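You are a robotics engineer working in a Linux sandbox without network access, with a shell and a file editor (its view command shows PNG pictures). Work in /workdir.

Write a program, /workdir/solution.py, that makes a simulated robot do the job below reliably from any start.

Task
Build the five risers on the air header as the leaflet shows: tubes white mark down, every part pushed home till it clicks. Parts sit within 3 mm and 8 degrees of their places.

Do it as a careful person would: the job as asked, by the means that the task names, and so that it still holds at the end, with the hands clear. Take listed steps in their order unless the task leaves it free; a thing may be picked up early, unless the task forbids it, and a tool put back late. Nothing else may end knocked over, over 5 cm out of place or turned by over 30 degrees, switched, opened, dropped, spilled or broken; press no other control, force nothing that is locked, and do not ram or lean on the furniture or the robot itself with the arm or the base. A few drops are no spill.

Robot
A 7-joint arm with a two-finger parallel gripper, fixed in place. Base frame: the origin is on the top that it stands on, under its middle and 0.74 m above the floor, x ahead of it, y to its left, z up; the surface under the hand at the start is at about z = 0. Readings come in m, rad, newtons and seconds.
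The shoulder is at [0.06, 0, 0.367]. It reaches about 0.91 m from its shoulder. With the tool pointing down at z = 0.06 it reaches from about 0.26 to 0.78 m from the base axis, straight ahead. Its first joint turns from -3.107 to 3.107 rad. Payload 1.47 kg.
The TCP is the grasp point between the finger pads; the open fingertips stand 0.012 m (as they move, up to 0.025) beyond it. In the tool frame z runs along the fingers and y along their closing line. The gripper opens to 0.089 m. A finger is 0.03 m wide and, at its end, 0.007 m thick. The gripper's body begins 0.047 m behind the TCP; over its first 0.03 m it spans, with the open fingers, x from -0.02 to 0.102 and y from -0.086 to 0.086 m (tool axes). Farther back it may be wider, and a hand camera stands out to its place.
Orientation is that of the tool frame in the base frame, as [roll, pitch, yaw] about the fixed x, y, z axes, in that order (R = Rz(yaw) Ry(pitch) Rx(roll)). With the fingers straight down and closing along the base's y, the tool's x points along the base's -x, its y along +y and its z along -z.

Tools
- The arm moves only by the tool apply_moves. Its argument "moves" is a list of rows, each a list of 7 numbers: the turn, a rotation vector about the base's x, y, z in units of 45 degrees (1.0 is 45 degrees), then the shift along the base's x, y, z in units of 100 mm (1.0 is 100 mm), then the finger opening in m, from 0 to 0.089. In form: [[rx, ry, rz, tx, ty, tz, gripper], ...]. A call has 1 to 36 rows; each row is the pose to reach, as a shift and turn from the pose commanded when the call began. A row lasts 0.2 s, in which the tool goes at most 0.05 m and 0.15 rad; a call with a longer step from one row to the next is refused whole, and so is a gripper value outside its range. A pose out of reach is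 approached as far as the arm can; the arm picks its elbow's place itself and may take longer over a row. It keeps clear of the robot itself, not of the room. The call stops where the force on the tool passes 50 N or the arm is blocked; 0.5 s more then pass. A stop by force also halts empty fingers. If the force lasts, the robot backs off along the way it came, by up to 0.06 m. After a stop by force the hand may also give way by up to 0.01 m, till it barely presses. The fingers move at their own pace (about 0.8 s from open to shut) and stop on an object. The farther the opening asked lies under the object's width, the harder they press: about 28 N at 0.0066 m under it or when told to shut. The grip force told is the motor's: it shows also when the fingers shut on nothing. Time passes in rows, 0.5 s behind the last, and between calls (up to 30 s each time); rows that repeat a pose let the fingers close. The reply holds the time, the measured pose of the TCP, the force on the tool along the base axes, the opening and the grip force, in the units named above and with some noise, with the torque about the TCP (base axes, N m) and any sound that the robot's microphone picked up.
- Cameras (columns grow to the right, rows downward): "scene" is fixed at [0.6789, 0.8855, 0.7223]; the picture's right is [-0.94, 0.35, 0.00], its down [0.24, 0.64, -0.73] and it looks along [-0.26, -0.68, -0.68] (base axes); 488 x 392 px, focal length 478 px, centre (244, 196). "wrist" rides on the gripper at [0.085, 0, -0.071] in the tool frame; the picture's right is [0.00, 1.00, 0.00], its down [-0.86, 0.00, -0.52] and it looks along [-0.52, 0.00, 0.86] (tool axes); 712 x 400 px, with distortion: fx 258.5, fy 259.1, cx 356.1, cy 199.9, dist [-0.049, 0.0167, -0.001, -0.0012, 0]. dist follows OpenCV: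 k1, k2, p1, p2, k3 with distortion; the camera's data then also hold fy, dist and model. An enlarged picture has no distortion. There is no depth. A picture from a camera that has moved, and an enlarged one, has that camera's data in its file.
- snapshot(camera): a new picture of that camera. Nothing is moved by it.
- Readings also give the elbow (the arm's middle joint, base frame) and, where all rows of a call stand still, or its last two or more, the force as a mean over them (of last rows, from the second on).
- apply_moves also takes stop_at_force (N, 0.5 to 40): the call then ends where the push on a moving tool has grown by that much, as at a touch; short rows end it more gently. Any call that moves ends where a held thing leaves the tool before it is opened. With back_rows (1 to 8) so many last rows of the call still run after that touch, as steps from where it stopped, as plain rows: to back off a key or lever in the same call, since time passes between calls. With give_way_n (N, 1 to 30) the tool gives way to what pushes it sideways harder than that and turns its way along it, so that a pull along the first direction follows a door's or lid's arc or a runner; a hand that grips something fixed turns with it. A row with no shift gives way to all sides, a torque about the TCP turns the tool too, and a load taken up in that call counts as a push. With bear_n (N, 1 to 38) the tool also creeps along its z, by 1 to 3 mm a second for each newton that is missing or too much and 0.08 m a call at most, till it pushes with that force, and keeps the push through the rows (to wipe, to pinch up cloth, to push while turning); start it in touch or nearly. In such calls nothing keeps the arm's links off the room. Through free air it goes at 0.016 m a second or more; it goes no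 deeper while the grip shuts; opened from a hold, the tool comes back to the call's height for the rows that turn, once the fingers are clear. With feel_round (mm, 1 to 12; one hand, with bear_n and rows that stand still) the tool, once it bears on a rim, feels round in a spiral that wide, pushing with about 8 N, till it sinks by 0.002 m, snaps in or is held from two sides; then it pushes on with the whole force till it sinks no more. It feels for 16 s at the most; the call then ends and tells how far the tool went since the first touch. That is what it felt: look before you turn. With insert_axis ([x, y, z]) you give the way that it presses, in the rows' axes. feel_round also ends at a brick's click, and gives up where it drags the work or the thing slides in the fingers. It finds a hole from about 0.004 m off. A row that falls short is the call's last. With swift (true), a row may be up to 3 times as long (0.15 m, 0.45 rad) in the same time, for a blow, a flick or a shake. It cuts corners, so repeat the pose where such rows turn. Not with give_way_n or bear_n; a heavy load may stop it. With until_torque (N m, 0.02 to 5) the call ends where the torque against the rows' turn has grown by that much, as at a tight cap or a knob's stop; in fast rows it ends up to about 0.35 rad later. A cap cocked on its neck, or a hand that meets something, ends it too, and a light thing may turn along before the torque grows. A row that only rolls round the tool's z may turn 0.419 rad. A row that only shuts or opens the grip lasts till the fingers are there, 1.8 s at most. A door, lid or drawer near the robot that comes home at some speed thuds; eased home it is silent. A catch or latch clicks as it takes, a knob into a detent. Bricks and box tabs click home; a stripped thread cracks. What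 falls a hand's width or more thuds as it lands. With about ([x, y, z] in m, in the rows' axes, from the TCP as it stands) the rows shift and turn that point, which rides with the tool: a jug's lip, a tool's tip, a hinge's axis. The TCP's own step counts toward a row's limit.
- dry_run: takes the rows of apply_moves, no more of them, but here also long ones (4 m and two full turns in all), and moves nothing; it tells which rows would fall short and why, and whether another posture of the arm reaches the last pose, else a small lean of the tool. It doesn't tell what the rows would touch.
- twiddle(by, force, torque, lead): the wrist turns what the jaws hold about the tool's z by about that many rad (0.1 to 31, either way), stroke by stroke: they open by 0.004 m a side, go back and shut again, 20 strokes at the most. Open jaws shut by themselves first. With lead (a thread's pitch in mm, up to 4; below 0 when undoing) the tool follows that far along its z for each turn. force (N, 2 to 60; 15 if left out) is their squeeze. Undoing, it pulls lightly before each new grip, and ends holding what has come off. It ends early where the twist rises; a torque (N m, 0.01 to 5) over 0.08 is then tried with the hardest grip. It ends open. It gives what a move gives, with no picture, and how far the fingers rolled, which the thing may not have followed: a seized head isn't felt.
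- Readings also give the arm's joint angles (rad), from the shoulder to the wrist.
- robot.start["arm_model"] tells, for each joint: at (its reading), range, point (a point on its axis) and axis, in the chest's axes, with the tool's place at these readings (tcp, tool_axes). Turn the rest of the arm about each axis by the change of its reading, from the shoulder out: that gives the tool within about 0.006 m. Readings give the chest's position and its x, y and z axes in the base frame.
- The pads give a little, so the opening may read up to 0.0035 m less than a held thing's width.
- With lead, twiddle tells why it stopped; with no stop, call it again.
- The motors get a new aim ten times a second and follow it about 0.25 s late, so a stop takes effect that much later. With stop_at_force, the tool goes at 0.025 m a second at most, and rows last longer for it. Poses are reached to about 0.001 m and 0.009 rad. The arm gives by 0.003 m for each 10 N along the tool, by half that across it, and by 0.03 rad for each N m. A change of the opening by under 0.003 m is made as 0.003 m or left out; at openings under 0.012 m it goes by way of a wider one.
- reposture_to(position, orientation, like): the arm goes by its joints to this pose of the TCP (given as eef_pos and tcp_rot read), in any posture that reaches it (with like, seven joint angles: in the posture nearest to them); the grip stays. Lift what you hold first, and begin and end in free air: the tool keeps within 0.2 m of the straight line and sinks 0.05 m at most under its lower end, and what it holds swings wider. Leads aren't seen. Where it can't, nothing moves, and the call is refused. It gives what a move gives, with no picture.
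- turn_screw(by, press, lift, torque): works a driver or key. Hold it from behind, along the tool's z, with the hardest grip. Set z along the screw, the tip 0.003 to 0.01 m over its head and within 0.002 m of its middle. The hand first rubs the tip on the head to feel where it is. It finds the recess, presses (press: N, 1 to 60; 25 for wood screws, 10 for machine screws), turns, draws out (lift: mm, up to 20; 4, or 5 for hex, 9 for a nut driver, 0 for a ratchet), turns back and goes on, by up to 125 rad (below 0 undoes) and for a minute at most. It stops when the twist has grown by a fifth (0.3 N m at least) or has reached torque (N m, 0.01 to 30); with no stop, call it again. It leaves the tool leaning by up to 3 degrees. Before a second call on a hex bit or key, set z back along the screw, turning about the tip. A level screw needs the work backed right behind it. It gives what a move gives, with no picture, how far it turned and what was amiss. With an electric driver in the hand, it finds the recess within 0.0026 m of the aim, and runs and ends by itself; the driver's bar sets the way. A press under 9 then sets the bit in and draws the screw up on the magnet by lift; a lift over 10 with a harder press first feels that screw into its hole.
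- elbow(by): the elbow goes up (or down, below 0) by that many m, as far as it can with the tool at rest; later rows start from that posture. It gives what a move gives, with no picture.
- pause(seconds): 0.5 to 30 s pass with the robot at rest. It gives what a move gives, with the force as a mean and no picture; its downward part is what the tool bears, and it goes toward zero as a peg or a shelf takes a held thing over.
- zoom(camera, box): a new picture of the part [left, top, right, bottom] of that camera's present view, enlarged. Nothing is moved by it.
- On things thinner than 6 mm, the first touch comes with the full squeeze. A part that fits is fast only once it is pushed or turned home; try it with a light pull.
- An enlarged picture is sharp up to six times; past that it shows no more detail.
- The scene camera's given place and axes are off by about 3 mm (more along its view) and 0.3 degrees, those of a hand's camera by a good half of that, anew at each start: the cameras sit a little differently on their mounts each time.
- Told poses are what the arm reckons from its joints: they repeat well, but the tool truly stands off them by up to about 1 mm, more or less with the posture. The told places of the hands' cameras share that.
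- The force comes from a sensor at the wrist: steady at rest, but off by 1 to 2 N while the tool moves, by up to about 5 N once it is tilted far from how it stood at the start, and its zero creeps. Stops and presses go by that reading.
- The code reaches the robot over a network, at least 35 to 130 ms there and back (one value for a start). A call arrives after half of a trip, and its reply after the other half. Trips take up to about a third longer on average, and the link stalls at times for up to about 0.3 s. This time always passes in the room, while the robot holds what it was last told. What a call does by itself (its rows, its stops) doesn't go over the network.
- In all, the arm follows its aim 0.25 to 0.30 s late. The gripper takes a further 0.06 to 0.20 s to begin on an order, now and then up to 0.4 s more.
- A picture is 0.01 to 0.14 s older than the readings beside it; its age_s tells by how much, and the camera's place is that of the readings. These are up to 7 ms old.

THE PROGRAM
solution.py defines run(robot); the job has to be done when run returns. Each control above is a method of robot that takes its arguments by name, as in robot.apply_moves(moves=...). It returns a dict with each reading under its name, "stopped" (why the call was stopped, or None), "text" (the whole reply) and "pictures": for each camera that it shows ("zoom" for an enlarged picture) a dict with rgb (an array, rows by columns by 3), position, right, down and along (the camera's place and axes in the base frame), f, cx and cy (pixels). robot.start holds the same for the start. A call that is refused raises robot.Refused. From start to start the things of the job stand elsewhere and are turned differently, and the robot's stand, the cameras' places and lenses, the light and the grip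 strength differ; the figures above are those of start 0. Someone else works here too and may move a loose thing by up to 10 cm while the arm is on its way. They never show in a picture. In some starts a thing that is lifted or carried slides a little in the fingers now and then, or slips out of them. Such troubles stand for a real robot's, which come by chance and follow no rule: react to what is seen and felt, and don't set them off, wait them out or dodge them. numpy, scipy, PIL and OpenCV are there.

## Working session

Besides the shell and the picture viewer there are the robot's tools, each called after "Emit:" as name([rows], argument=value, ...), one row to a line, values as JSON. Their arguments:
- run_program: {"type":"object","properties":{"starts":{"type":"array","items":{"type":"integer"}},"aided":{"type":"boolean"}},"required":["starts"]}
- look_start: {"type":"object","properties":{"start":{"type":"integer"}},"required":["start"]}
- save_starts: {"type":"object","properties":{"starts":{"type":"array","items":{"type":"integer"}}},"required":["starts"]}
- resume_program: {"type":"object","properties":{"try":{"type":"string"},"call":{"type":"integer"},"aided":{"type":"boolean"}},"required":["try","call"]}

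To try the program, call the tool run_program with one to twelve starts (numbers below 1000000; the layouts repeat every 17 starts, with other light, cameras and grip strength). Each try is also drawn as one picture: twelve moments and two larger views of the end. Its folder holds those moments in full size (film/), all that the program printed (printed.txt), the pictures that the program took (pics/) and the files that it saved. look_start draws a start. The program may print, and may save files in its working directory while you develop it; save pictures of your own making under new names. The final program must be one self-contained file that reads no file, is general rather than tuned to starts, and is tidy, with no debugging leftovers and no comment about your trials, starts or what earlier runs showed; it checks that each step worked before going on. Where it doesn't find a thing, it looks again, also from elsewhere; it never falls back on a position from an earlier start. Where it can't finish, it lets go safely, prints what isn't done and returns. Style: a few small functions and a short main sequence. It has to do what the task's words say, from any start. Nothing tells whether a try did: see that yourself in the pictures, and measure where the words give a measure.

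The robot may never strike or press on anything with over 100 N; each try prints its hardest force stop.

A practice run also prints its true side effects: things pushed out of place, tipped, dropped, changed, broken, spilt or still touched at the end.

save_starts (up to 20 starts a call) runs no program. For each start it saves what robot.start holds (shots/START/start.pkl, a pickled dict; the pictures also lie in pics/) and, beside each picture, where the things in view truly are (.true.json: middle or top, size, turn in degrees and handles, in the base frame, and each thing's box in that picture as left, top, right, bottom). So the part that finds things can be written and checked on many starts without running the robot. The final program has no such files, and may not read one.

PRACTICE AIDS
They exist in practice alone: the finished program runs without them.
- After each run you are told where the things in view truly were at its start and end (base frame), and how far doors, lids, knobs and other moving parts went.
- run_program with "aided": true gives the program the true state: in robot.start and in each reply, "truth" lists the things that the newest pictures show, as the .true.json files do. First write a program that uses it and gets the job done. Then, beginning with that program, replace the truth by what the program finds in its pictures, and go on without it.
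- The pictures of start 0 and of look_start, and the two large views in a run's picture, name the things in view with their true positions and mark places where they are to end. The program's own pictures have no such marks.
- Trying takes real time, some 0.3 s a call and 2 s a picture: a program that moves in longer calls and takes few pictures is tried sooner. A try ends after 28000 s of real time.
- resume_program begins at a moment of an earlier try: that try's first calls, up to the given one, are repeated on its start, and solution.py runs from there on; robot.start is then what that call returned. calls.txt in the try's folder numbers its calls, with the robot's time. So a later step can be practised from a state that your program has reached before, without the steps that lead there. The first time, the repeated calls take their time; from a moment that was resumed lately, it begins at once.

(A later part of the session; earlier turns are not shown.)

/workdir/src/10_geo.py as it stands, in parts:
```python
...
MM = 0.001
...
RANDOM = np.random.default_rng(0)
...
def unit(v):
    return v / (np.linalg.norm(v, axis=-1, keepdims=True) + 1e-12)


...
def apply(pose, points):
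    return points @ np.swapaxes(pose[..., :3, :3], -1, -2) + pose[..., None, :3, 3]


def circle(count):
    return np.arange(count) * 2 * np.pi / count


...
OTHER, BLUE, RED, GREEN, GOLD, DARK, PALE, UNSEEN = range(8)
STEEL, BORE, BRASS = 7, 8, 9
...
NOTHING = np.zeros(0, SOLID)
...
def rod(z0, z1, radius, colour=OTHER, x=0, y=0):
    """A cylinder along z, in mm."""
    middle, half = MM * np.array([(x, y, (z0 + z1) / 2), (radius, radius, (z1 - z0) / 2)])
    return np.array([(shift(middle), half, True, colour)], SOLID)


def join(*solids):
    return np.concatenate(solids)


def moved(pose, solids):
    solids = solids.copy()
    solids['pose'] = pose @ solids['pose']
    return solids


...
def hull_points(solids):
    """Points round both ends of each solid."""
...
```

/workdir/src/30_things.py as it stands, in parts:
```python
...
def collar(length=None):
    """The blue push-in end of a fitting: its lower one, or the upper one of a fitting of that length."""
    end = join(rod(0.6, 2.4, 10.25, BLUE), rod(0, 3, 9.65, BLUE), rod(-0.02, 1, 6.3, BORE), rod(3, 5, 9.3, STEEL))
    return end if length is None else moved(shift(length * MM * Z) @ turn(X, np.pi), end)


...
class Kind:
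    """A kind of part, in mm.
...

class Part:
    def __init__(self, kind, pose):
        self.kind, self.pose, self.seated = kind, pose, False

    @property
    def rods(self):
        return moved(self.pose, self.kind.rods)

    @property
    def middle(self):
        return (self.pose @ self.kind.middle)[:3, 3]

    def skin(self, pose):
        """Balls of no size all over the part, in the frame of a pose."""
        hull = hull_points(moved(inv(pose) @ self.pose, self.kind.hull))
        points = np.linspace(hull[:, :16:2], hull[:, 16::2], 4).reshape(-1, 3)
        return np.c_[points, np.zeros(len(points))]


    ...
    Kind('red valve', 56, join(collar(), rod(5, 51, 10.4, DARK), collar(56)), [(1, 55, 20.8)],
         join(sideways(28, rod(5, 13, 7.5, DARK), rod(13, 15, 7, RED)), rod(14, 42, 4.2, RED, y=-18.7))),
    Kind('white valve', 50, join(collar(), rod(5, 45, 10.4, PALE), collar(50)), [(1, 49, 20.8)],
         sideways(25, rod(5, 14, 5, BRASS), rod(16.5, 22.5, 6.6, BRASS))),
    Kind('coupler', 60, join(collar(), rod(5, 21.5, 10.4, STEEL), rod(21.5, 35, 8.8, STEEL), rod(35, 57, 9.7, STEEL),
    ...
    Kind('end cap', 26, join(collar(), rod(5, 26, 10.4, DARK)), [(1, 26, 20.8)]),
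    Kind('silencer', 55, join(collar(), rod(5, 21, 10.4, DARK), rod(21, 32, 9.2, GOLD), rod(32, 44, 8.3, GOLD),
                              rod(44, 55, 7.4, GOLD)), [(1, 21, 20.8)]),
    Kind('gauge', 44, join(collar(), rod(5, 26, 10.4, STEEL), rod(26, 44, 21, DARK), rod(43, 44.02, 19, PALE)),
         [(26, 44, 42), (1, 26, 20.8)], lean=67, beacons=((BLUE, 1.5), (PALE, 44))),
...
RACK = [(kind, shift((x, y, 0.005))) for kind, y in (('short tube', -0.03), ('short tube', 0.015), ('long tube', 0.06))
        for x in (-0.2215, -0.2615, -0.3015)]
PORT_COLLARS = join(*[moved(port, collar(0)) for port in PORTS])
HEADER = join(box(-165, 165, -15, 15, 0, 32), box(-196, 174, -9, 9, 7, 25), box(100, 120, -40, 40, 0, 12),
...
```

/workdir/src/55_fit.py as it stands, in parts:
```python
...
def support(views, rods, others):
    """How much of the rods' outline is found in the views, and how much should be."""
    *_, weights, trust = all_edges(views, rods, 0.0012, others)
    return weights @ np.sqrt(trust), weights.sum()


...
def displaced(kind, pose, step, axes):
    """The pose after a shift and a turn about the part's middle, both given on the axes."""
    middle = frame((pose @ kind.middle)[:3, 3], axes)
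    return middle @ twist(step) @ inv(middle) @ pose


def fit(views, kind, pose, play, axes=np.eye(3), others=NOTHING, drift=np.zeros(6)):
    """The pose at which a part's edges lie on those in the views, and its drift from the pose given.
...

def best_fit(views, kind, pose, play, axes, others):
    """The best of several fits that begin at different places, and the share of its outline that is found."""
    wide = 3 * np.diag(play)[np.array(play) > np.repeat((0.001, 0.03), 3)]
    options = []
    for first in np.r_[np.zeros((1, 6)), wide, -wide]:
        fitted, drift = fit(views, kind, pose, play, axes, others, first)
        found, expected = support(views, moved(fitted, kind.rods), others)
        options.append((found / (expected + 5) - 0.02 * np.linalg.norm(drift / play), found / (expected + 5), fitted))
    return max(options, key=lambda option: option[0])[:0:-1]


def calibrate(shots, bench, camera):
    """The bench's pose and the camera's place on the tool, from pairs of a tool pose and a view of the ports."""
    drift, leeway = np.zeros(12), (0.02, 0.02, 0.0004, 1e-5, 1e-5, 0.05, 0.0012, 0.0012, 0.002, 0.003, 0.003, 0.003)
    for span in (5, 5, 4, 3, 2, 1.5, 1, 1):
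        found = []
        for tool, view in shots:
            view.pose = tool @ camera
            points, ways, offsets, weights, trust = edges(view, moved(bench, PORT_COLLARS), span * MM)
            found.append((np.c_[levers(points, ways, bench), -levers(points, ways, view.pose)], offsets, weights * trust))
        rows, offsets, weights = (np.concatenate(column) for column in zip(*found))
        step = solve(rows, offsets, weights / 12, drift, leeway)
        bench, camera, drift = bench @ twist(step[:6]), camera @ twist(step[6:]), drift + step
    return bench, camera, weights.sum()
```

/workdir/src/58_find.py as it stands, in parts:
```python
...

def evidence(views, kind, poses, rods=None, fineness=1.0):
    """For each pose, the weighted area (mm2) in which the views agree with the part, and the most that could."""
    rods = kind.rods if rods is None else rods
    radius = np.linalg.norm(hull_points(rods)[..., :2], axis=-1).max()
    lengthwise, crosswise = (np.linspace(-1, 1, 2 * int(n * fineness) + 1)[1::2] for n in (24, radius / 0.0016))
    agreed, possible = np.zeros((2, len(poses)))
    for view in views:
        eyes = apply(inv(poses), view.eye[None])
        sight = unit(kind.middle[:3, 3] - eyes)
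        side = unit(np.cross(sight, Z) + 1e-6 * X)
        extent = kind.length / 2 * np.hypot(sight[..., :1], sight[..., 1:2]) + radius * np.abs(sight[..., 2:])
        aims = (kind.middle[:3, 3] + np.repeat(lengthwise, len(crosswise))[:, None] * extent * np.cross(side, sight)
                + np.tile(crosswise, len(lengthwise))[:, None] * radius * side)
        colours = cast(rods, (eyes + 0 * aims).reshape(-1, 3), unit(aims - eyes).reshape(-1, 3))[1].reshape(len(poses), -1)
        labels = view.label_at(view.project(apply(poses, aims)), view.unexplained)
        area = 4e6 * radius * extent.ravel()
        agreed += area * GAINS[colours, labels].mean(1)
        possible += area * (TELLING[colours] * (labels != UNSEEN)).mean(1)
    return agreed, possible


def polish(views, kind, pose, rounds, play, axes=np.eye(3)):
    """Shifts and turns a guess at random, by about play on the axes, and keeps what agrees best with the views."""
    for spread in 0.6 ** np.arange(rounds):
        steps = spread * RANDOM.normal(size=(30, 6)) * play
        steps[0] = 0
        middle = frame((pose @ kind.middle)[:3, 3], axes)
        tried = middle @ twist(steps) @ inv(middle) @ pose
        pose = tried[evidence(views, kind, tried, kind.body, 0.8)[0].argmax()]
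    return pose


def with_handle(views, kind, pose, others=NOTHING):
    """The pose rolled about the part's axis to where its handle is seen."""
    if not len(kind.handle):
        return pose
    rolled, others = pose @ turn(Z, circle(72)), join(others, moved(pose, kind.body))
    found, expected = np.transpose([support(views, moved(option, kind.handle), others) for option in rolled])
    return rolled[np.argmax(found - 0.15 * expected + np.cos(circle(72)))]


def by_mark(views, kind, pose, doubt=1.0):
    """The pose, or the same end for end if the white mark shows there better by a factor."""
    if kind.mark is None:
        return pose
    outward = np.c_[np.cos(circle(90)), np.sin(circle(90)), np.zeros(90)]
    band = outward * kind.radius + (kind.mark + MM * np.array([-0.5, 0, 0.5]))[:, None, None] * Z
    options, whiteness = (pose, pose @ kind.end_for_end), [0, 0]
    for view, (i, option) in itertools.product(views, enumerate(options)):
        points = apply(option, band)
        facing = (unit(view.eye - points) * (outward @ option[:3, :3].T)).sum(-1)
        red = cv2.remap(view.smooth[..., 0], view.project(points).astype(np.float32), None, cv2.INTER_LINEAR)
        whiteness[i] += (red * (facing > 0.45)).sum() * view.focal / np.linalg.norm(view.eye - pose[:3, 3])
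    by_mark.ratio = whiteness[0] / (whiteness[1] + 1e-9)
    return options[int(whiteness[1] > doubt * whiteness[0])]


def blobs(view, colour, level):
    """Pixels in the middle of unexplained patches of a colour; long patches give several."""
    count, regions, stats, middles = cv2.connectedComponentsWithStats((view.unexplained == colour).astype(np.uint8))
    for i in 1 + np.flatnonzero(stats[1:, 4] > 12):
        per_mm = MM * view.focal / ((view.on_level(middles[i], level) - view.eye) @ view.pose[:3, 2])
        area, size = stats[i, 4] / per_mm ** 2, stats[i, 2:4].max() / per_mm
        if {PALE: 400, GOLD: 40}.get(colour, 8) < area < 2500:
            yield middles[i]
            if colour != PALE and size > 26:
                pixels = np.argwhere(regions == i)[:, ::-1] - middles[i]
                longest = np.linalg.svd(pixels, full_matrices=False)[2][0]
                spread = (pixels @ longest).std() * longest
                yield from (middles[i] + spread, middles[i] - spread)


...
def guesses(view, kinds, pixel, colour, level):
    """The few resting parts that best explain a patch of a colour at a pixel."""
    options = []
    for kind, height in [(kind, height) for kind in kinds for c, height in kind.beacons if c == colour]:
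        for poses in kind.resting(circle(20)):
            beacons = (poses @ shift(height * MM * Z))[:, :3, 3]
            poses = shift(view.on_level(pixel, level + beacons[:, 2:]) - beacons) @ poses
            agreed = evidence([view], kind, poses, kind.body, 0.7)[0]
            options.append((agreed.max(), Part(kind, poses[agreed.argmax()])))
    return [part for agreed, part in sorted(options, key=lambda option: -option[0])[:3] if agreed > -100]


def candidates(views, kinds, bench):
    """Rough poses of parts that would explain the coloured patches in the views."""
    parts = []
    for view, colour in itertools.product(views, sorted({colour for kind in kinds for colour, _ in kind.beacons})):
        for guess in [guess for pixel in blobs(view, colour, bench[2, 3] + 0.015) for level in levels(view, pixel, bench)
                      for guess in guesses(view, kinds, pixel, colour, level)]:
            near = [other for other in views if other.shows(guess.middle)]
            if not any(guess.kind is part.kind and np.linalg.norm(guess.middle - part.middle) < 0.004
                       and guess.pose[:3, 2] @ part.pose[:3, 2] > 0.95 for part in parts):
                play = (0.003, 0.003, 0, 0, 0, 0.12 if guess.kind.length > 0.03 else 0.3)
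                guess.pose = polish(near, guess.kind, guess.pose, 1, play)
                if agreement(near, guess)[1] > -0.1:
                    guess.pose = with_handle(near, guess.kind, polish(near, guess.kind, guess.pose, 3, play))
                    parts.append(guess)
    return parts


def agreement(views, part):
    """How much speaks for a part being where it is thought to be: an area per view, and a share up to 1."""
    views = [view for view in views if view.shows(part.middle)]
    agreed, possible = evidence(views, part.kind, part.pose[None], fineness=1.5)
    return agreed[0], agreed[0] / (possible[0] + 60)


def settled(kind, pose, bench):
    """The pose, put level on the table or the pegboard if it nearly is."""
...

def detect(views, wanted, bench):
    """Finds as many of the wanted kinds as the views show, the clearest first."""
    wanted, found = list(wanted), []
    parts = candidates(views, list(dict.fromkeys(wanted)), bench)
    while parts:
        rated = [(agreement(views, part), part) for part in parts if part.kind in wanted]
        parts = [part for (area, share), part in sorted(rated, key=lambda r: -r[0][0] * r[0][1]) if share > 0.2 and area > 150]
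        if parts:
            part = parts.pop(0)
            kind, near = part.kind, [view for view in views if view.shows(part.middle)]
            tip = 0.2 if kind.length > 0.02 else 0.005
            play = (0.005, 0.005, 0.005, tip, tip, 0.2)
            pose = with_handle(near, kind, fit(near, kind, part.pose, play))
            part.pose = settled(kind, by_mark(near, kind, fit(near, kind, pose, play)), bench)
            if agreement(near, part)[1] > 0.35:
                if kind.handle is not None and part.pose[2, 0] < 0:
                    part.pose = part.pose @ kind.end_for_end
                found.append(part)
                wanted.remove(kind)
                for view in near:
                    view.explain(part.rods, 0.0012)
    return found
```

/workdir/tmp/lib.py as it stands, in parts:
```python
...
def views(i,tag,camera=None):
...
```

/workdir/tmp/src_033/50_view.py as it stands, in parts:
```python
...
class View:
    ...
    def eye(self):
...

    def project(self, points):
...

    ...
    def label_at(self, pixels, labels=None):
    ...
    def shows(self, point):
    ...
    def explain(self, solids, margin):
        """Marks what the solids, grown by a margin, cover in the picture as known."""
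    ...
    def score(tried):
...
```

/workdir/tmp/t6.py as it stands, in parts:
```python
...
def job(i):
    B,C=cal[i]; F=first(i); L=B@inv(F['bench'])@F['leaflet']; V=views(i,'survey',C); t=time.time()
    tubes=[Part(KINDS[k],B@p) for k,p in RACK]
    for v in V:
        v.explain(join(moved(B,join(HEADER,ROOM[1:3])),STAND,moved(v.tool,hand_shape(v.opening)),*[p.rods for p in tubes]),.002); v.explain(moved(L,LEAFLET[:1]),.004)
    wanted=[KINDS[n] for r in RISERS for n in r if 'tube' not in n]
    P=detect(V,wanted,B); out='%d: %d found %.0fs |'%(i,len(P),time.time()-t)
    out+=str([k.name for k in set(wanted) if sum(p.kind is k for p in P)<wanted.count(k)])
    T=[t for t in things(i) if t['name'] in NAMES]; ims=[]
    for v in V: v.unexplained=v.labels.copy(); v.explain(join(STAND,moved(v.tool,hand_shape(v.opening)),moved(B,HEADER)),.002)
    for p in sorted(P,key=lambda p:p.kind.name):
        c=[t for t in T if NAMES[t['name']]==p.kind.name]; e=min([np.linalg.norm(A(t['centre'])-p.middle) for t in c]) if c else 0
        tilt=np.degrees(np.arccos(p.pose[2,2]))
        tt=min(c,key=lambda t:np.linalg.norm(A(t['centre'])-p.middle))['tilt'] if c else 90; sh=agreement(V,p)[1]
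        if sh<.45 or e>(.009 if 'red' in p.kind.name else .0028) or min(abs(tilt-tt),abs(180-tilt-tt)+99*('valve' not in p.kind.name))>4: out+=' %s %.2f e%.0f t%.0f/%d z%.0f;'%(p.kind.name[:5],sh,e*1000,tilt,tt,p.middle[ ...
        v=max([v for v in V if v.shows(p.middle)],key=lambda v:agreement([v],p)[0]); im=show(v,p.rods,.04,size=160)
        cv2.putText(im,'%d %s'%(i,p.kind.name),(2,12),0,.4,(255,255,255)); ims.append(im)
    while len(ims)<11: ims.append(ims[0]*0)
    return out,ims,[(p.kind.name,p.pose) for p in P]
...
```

View /workdir/tmp/a.png

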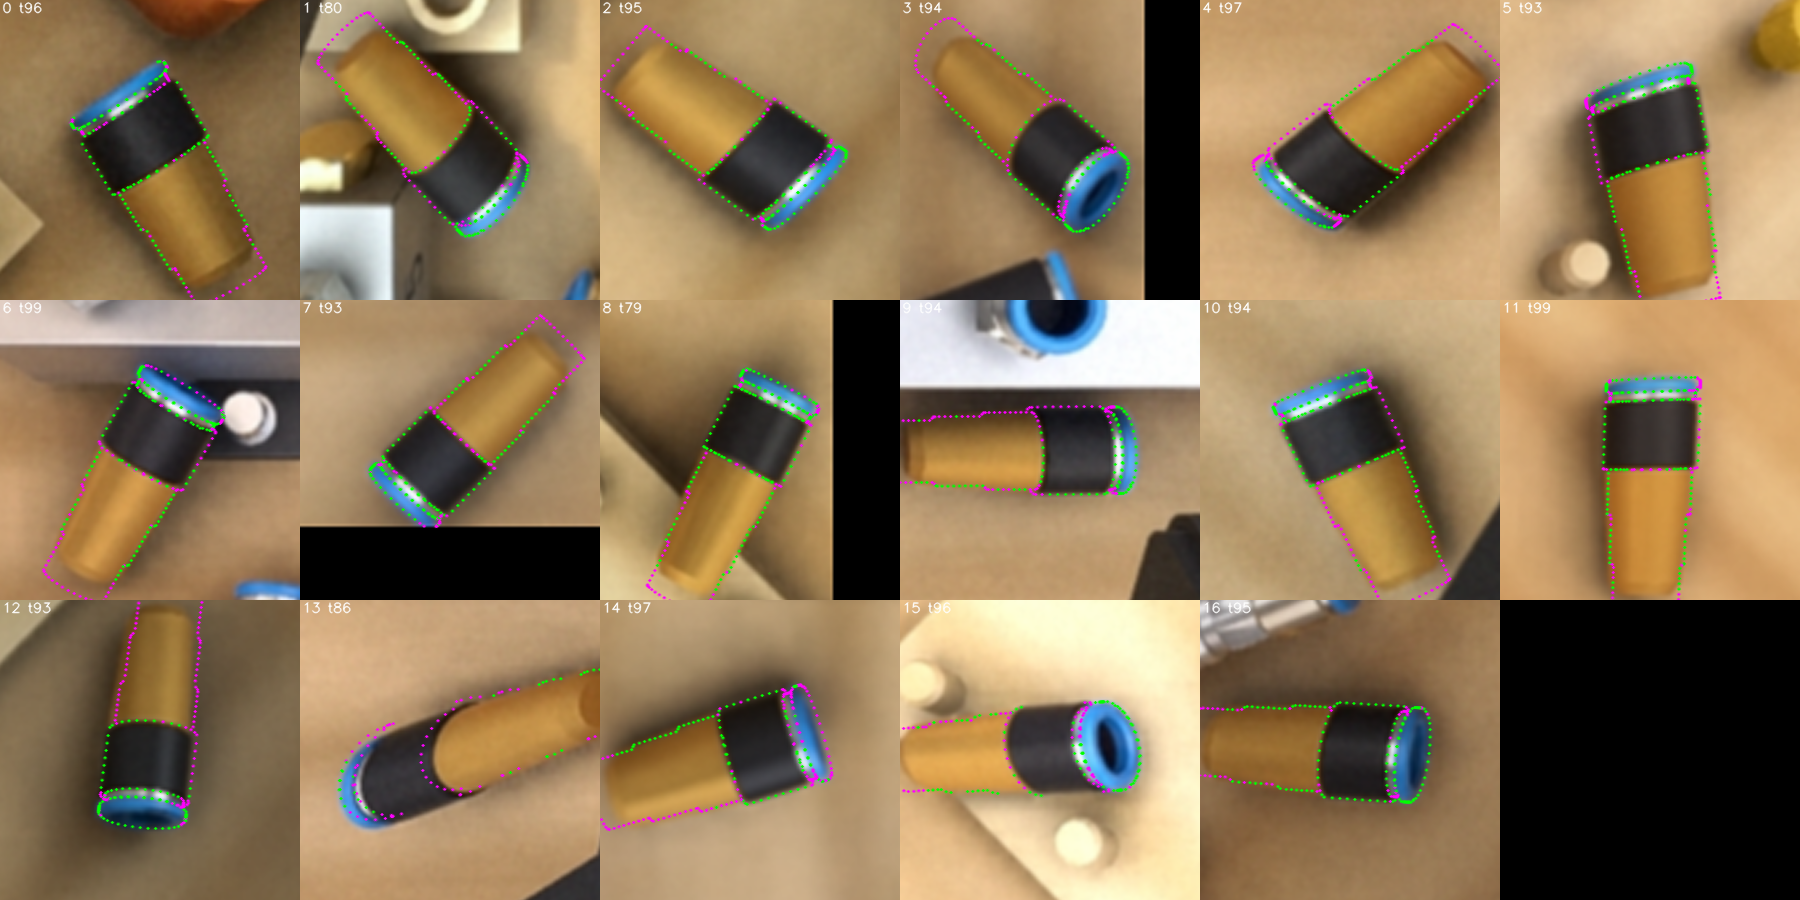

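```bash
cd /workdir; export OMP_NUM_THREADS=1 OPENBLAS_NUM_THREADS=1; python - <<'E'
p='src/30_things.py'; s=open(p).read()
s=s.replace("rod(14, 42, 4.2, RED, y=-18.7))),","rod(14, 42, 3.2, RED, y=-17.7),\n              rod(14, 42, 3.2, RED, y=-19.7))),")
s=s.replace("rod(16.5, 22.5, 6.6, BRASS)","rod(16.3, 22.7, 6.9, BRASS)")
a=s.index("    Kind('silencer'"); b=s.index("    Kind('gauge'")
s=s[:a]+"""    Kind('silencer', 52, join(collar(), rod(5, 21, 10.4, DARK), rod(21, 31, 9.1, GOLD), rod(31, 41, 8.4, GOLD),
                              rod(41, 50, 7.7, GOLD), rod(50, 52, 6.4, GOLD)), [(1, 21, 20.8)]),
"""+s[b:]
s=s.replace('''class Part:
    def __init__(self, kind, pose):
        self.kind, self.pose, self.seated = kind, pose, False
''','''class Part:
    """A part is racked, resting, held, seated on its riser, or fast."""

    def __init__(self, kind, pose, state='resting'):
        self.kind, self.pose, self.state = kind, pose, state
''')
s=s.replace("PORT_COLLARS = ","PORT = Kind('port', 5, collar(5), [])\nRACK_TOP = join(*[moved(slot, rod(-5, 11, 20)) for _, slot in RACK])\nPORT_COLLARS = ")
open(p,'w').write(s)

p='src/55_fit.py'; s=open(p).read()
a=s.index("def best_fit("); b=s.index("def calibrate(")
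s=s[:a]+'''def best_fit(views, kind, pose, play, axes, others):
    """The best of several fits that begin at different places, and the share of its outline that is found."""
    wide = 3 * np.diag(play)[np.array(play) > np.repeat((0.001, 0.03), 3)]
    options = []
    for first in np.r_[np.zeros((1, 6)), wide, -wide]:
        fitted, drift = fit(views, kind, pose, play, axes, others, first)
        found, expected = support(views, moved(fitted, kind.rods), others)
        options.append((fitted, (found + 1) / (expected + 4), np.linalg.norm(drift / play)))
    return max(options, key=lambda option: option[1] - 0.02 * option[2])[:2]


'''+s[b:]
open(p,'w').write(s)

p='src/58_find.py'; s=open(p).read()
a=s.index("def by_mark("); b=s.index("def blobs(")
s=s[:a]+'''def by_mark(views, kind, pose, doubt=0.0):
    """The pose, or the same end for end if the white mark shows better that way, by more than doubt."""
    if kind.mark is None:
        return pose
    outward = np.c_[np.cos(circle(90)), np.sin(circle(90)), np.zeros(90)]
    heights = np.add.outer(MM * np.array([-0.5, 0, 0.5]), (kind.mark, kind.length - kind.mark))
    points = apply(pose, outward * kind.radius + heights.reshape(6, 1, 1) * Z)
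    balance, total = 0, 1e-9
    for view in views:
        pixels, facing = view.project(points), (unit(view.eye - points) * (outward @ pose[:3, :3].T)).sum(-1)
        shown = ((facing > 0.45) & (view.label_at(pixels, view.unexplained) != UNSEEN)).all(0)
        weights = shown * view.focal / np.linalg.norm(view.eye - pose[:3, 3])
        rgb = cv2.remap(view.smooth, pixels.astype(np.float32), None, cv2.INTER_LINEAR)
        whiteness = (rgb.min(-1) / (rgb.max(-1) + 20)) ** 3
        balance, total = balance + (whiteness[1::2] - whiteness[::2]).mean(0) @ weights, total + weights.sum()
    by_mark.ratio = balance / total
    return pose @ kind.end_for_end if balance / total > doubt else pose


'''+s[b:]
s=s.replace('''def evidence(views, kind, poses, rods=None, fineness=1.0):
    """For each pose, the weighted area (mm2) in which the views agree with the part, and the most that could."""
    rods = kind.rods if rods is None else rods
    radius = np.linalg.norm(hull_points(rods)[..., :2], axis=-1).max()
''','''def evidence(views, kind, poses, fineness):
    """For each pose, the weighted area (mm2) in which the views agree with the part's body, and the most that could."""
    rods, radius = kind.body, kind.radius
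''')
a=s.index("def polish("); b=s.index("def with_handle(")
s=s[:a]+'''def polish(views, kind, pose, rounds):
    """Shifts and turns a guess on its level at random, and keeps what agrees best with the views."""
    play = (0.003, 0.003, 0, 0, 0, 0.12 if kind.length > 0.03 else 0.3)
    for spread in 0.6 ** np.arange(rounds):
        tried = displaced(kind, pose, np.r_[np.zeros((1, 6)), spread * RANDOM.normal(size=(29, 6)) * play], np.eye(3))
        pose = tried[evidence(views, kind, tried, 0.8)[0].argmax()]
    return pose


'''+s[b:]
s=s.replace("evidence([view], kind, poses, kind.body, 0.7)","evidence([view], kind, poses, 0.7)")
s=s.replace('''                play = (0.003, 0.003, 0, 0, 0, 0.12 if guess.kind.length > 0.03 else 0.3)
                guess.pose = polish(near, guess.kind, guess.pose, 1, play)
                if agreement(near, guess)[1] > -0.1:
                    guess.pose = with_handle(near, guess.kind, polish(near, guess.kind, guess.pose, 3, play))
''','''                guess.pose = polish(near, guess.kind, guess.pose, 1)
                if agreement(near, guess)[1] > -0.1:
                    guess.pose = polish(near, guess.kind, guess.pose, 3)
''')
s=s.replace("part.pose[None], fineness=1.5)","part.pose[None], 1.5)")
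a=s.index("def detect(")
s=s[:a]+'''def refined(views, part, bench):
    """A candidate's pose from its edges; valves are laid out with their x axis up."""
    kind = part.kind
    tip = 0.2 if kind.length > 0.02 else 0.005
    play = (0.005, 0.005, 0.005, tip, tip, 0.2)
    pose = with_handle(views, kind, fit(views, kind, part.pose, play)[0])
    pose = settled(kind, by_mark(views, kind, fit(views, kind, pose, play)[0]), bench)
    return pose @ kind.end_for_end if len(kind.handle) and pose[2, 0] < 0 else pose


def detect(views, wanted, bench):
    """Finds as many of the wanted kinds as the views show, the clearest first."""
    wanted, found = list(wanted), []
    parts = candidates(views, list(dict.fromkeys(wanted)), bench)
    while parts:
        rated = [(agreement(views, part), part) for part in parts if part.kind in wanted]
        parts = [part for (area, share), part in sorted(rated, key=lambda r: -r[0][0] * r[0][1]) if share > 0.2 and area > 150]
        if parts:
            part = parts.pop(0)
            near = [view for view in views if view.shows(part.middle)]
            part.pose = refined(near, part, bench)
            outline, expected = support(near, part.rods, NOTHING)
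            part.score = (outline, expected, agreement(near, part)[1])
            if agreement(near, part)[1] > 0.35 and outline > 3 + 0.1 * expected:
                found.append(part)
                wanted.remove(part.kind)
                for view in near:
                    view.explain(part.rods, 0.0012)
    return found


'''
open(p,'w').write(s)

p='tmp/t6.py'; s=open(p).read()
s=s.replace("        v=max([v for v in V if v.shows","        if p.score[0]<10 or p.score[0]/p.score[1]<.3: out+=' <%s %.0f/%.0f>'%(p.kind.name[:5],*p.score[:2])\n        if p.kind.mark: by_mark([v for v in V if v.shows(p.middle)],p.kind,p.pose); out+=' mark %.3f'%by_mark.ratio\n        if len(p.kind.handle): out+=' roll %.0f'%np.degrees(np.arcsin(-p.pose[2,1]))\n        v=max([v for v in V if v.shows")
open(p,'w').write(s)
E
cp tmp/parts.pkl tmp/parts_old.pkl; time python tmp/t6.py
```

```text
0: 11 found 13s |[] <coupl 73/249> mark -0.117 roll -6 roll 21 silen 0.75 e0 t96/90 z10; roll -10
1: 11 found 9s |[] mark -0.099 roll -6 roll 18 silen 0.84 e0 t81/90 z14; roll -12
2: 11 found 6s |[] end c 0.78 e288 t98/90 z22; <end c 34/132> mark -0.096 roll 19 roll -21 silen 0.79 e0 t95/90 z10; roll -9
3: 11 found 7s |[] mark -0.102 roll -5 roll -8 silen 0.78 e0 t95/90 z10; roll -9
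4: 11 found 9s |[] mark -0.097 roll 17 roll 13 silen 0.72 e0 t97/90 z10; roll -8
5: 11 found 6s |[] <coupl 16/65> mark -0.082 roll 17 roll 19 roll -14
6: 11 found 9s |[] <dust  7/12> mark -0.089 roll 19 roll -5 silen 0.84 e0 t104/90 z13; roll -12
7: 11 found 8s |[] mark -0.117 roll -6 roll -5 roll -10
8: 11 found 5s |[] <coupl 51/178> mark -0.101 roll -2 roll 16 silen 0.77 e0 t78/90 z15; roll -10
9: 11 found 9s |[] mark -0.118 roll -3 roll 19 roll -10
10: 11 found 10s |[] mark -0.096 roll 6 roll -7 roll -13
11: 11 found 7s |[] <coupl 64/224> coupl 0.40 e2 t90/90 z10; <coupl 28/127> mark -0.074 roll -4 roll 5 silen 0.64 e0 t100/90 z12; roll -10
12: 11 found 9s |[] dust  0.81 e4 t0/0 z9; <dust  6/19> <dust  5/15> mark -0.111 roll -7 roll -8 roll -15
13: 11 found 13s |[] end c 0.87 e63 t101/90 z19; mark -0.082 roll -6 roll -11 silen 0.85 e0 t95/90 z5; roll -19
14: 11 found 11s |[] <coupl 41/167> coupl 0.66 e3 t100/94 z14; <dust  9/29> <green 105/457> mark -0.073 <red v 63/308> roll -13 <red v 77/279> roll 20 silen 0.69 e0 t97/90 z10; roll -11
15: 11 found 11s |[] dust  0.44 e1 t0/0 z10; mark -0.095 roll -5 roll -6 silen 0.71 e0 t96/90 z20; roll -10
16: 11 found 7s |[] mark -0.089 roll -7 roll 5 silen 0.69 e0 t98/90 z11; roll -9/workdir/tmp/t6.py:16: RuntimeWarning: invalid value encountered in arccos
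  tilt=np.degrees(np.arccos(p.pose[2,2]))
/workdir/tmp/t6.py:16: RuntimeWarning: invalid value encountered in arccos
  tilt=np.degrees(np.arccos(p.pose[2,2]))

real	1m21.186s
user	2m36.325s
sys	0m0.574s
```

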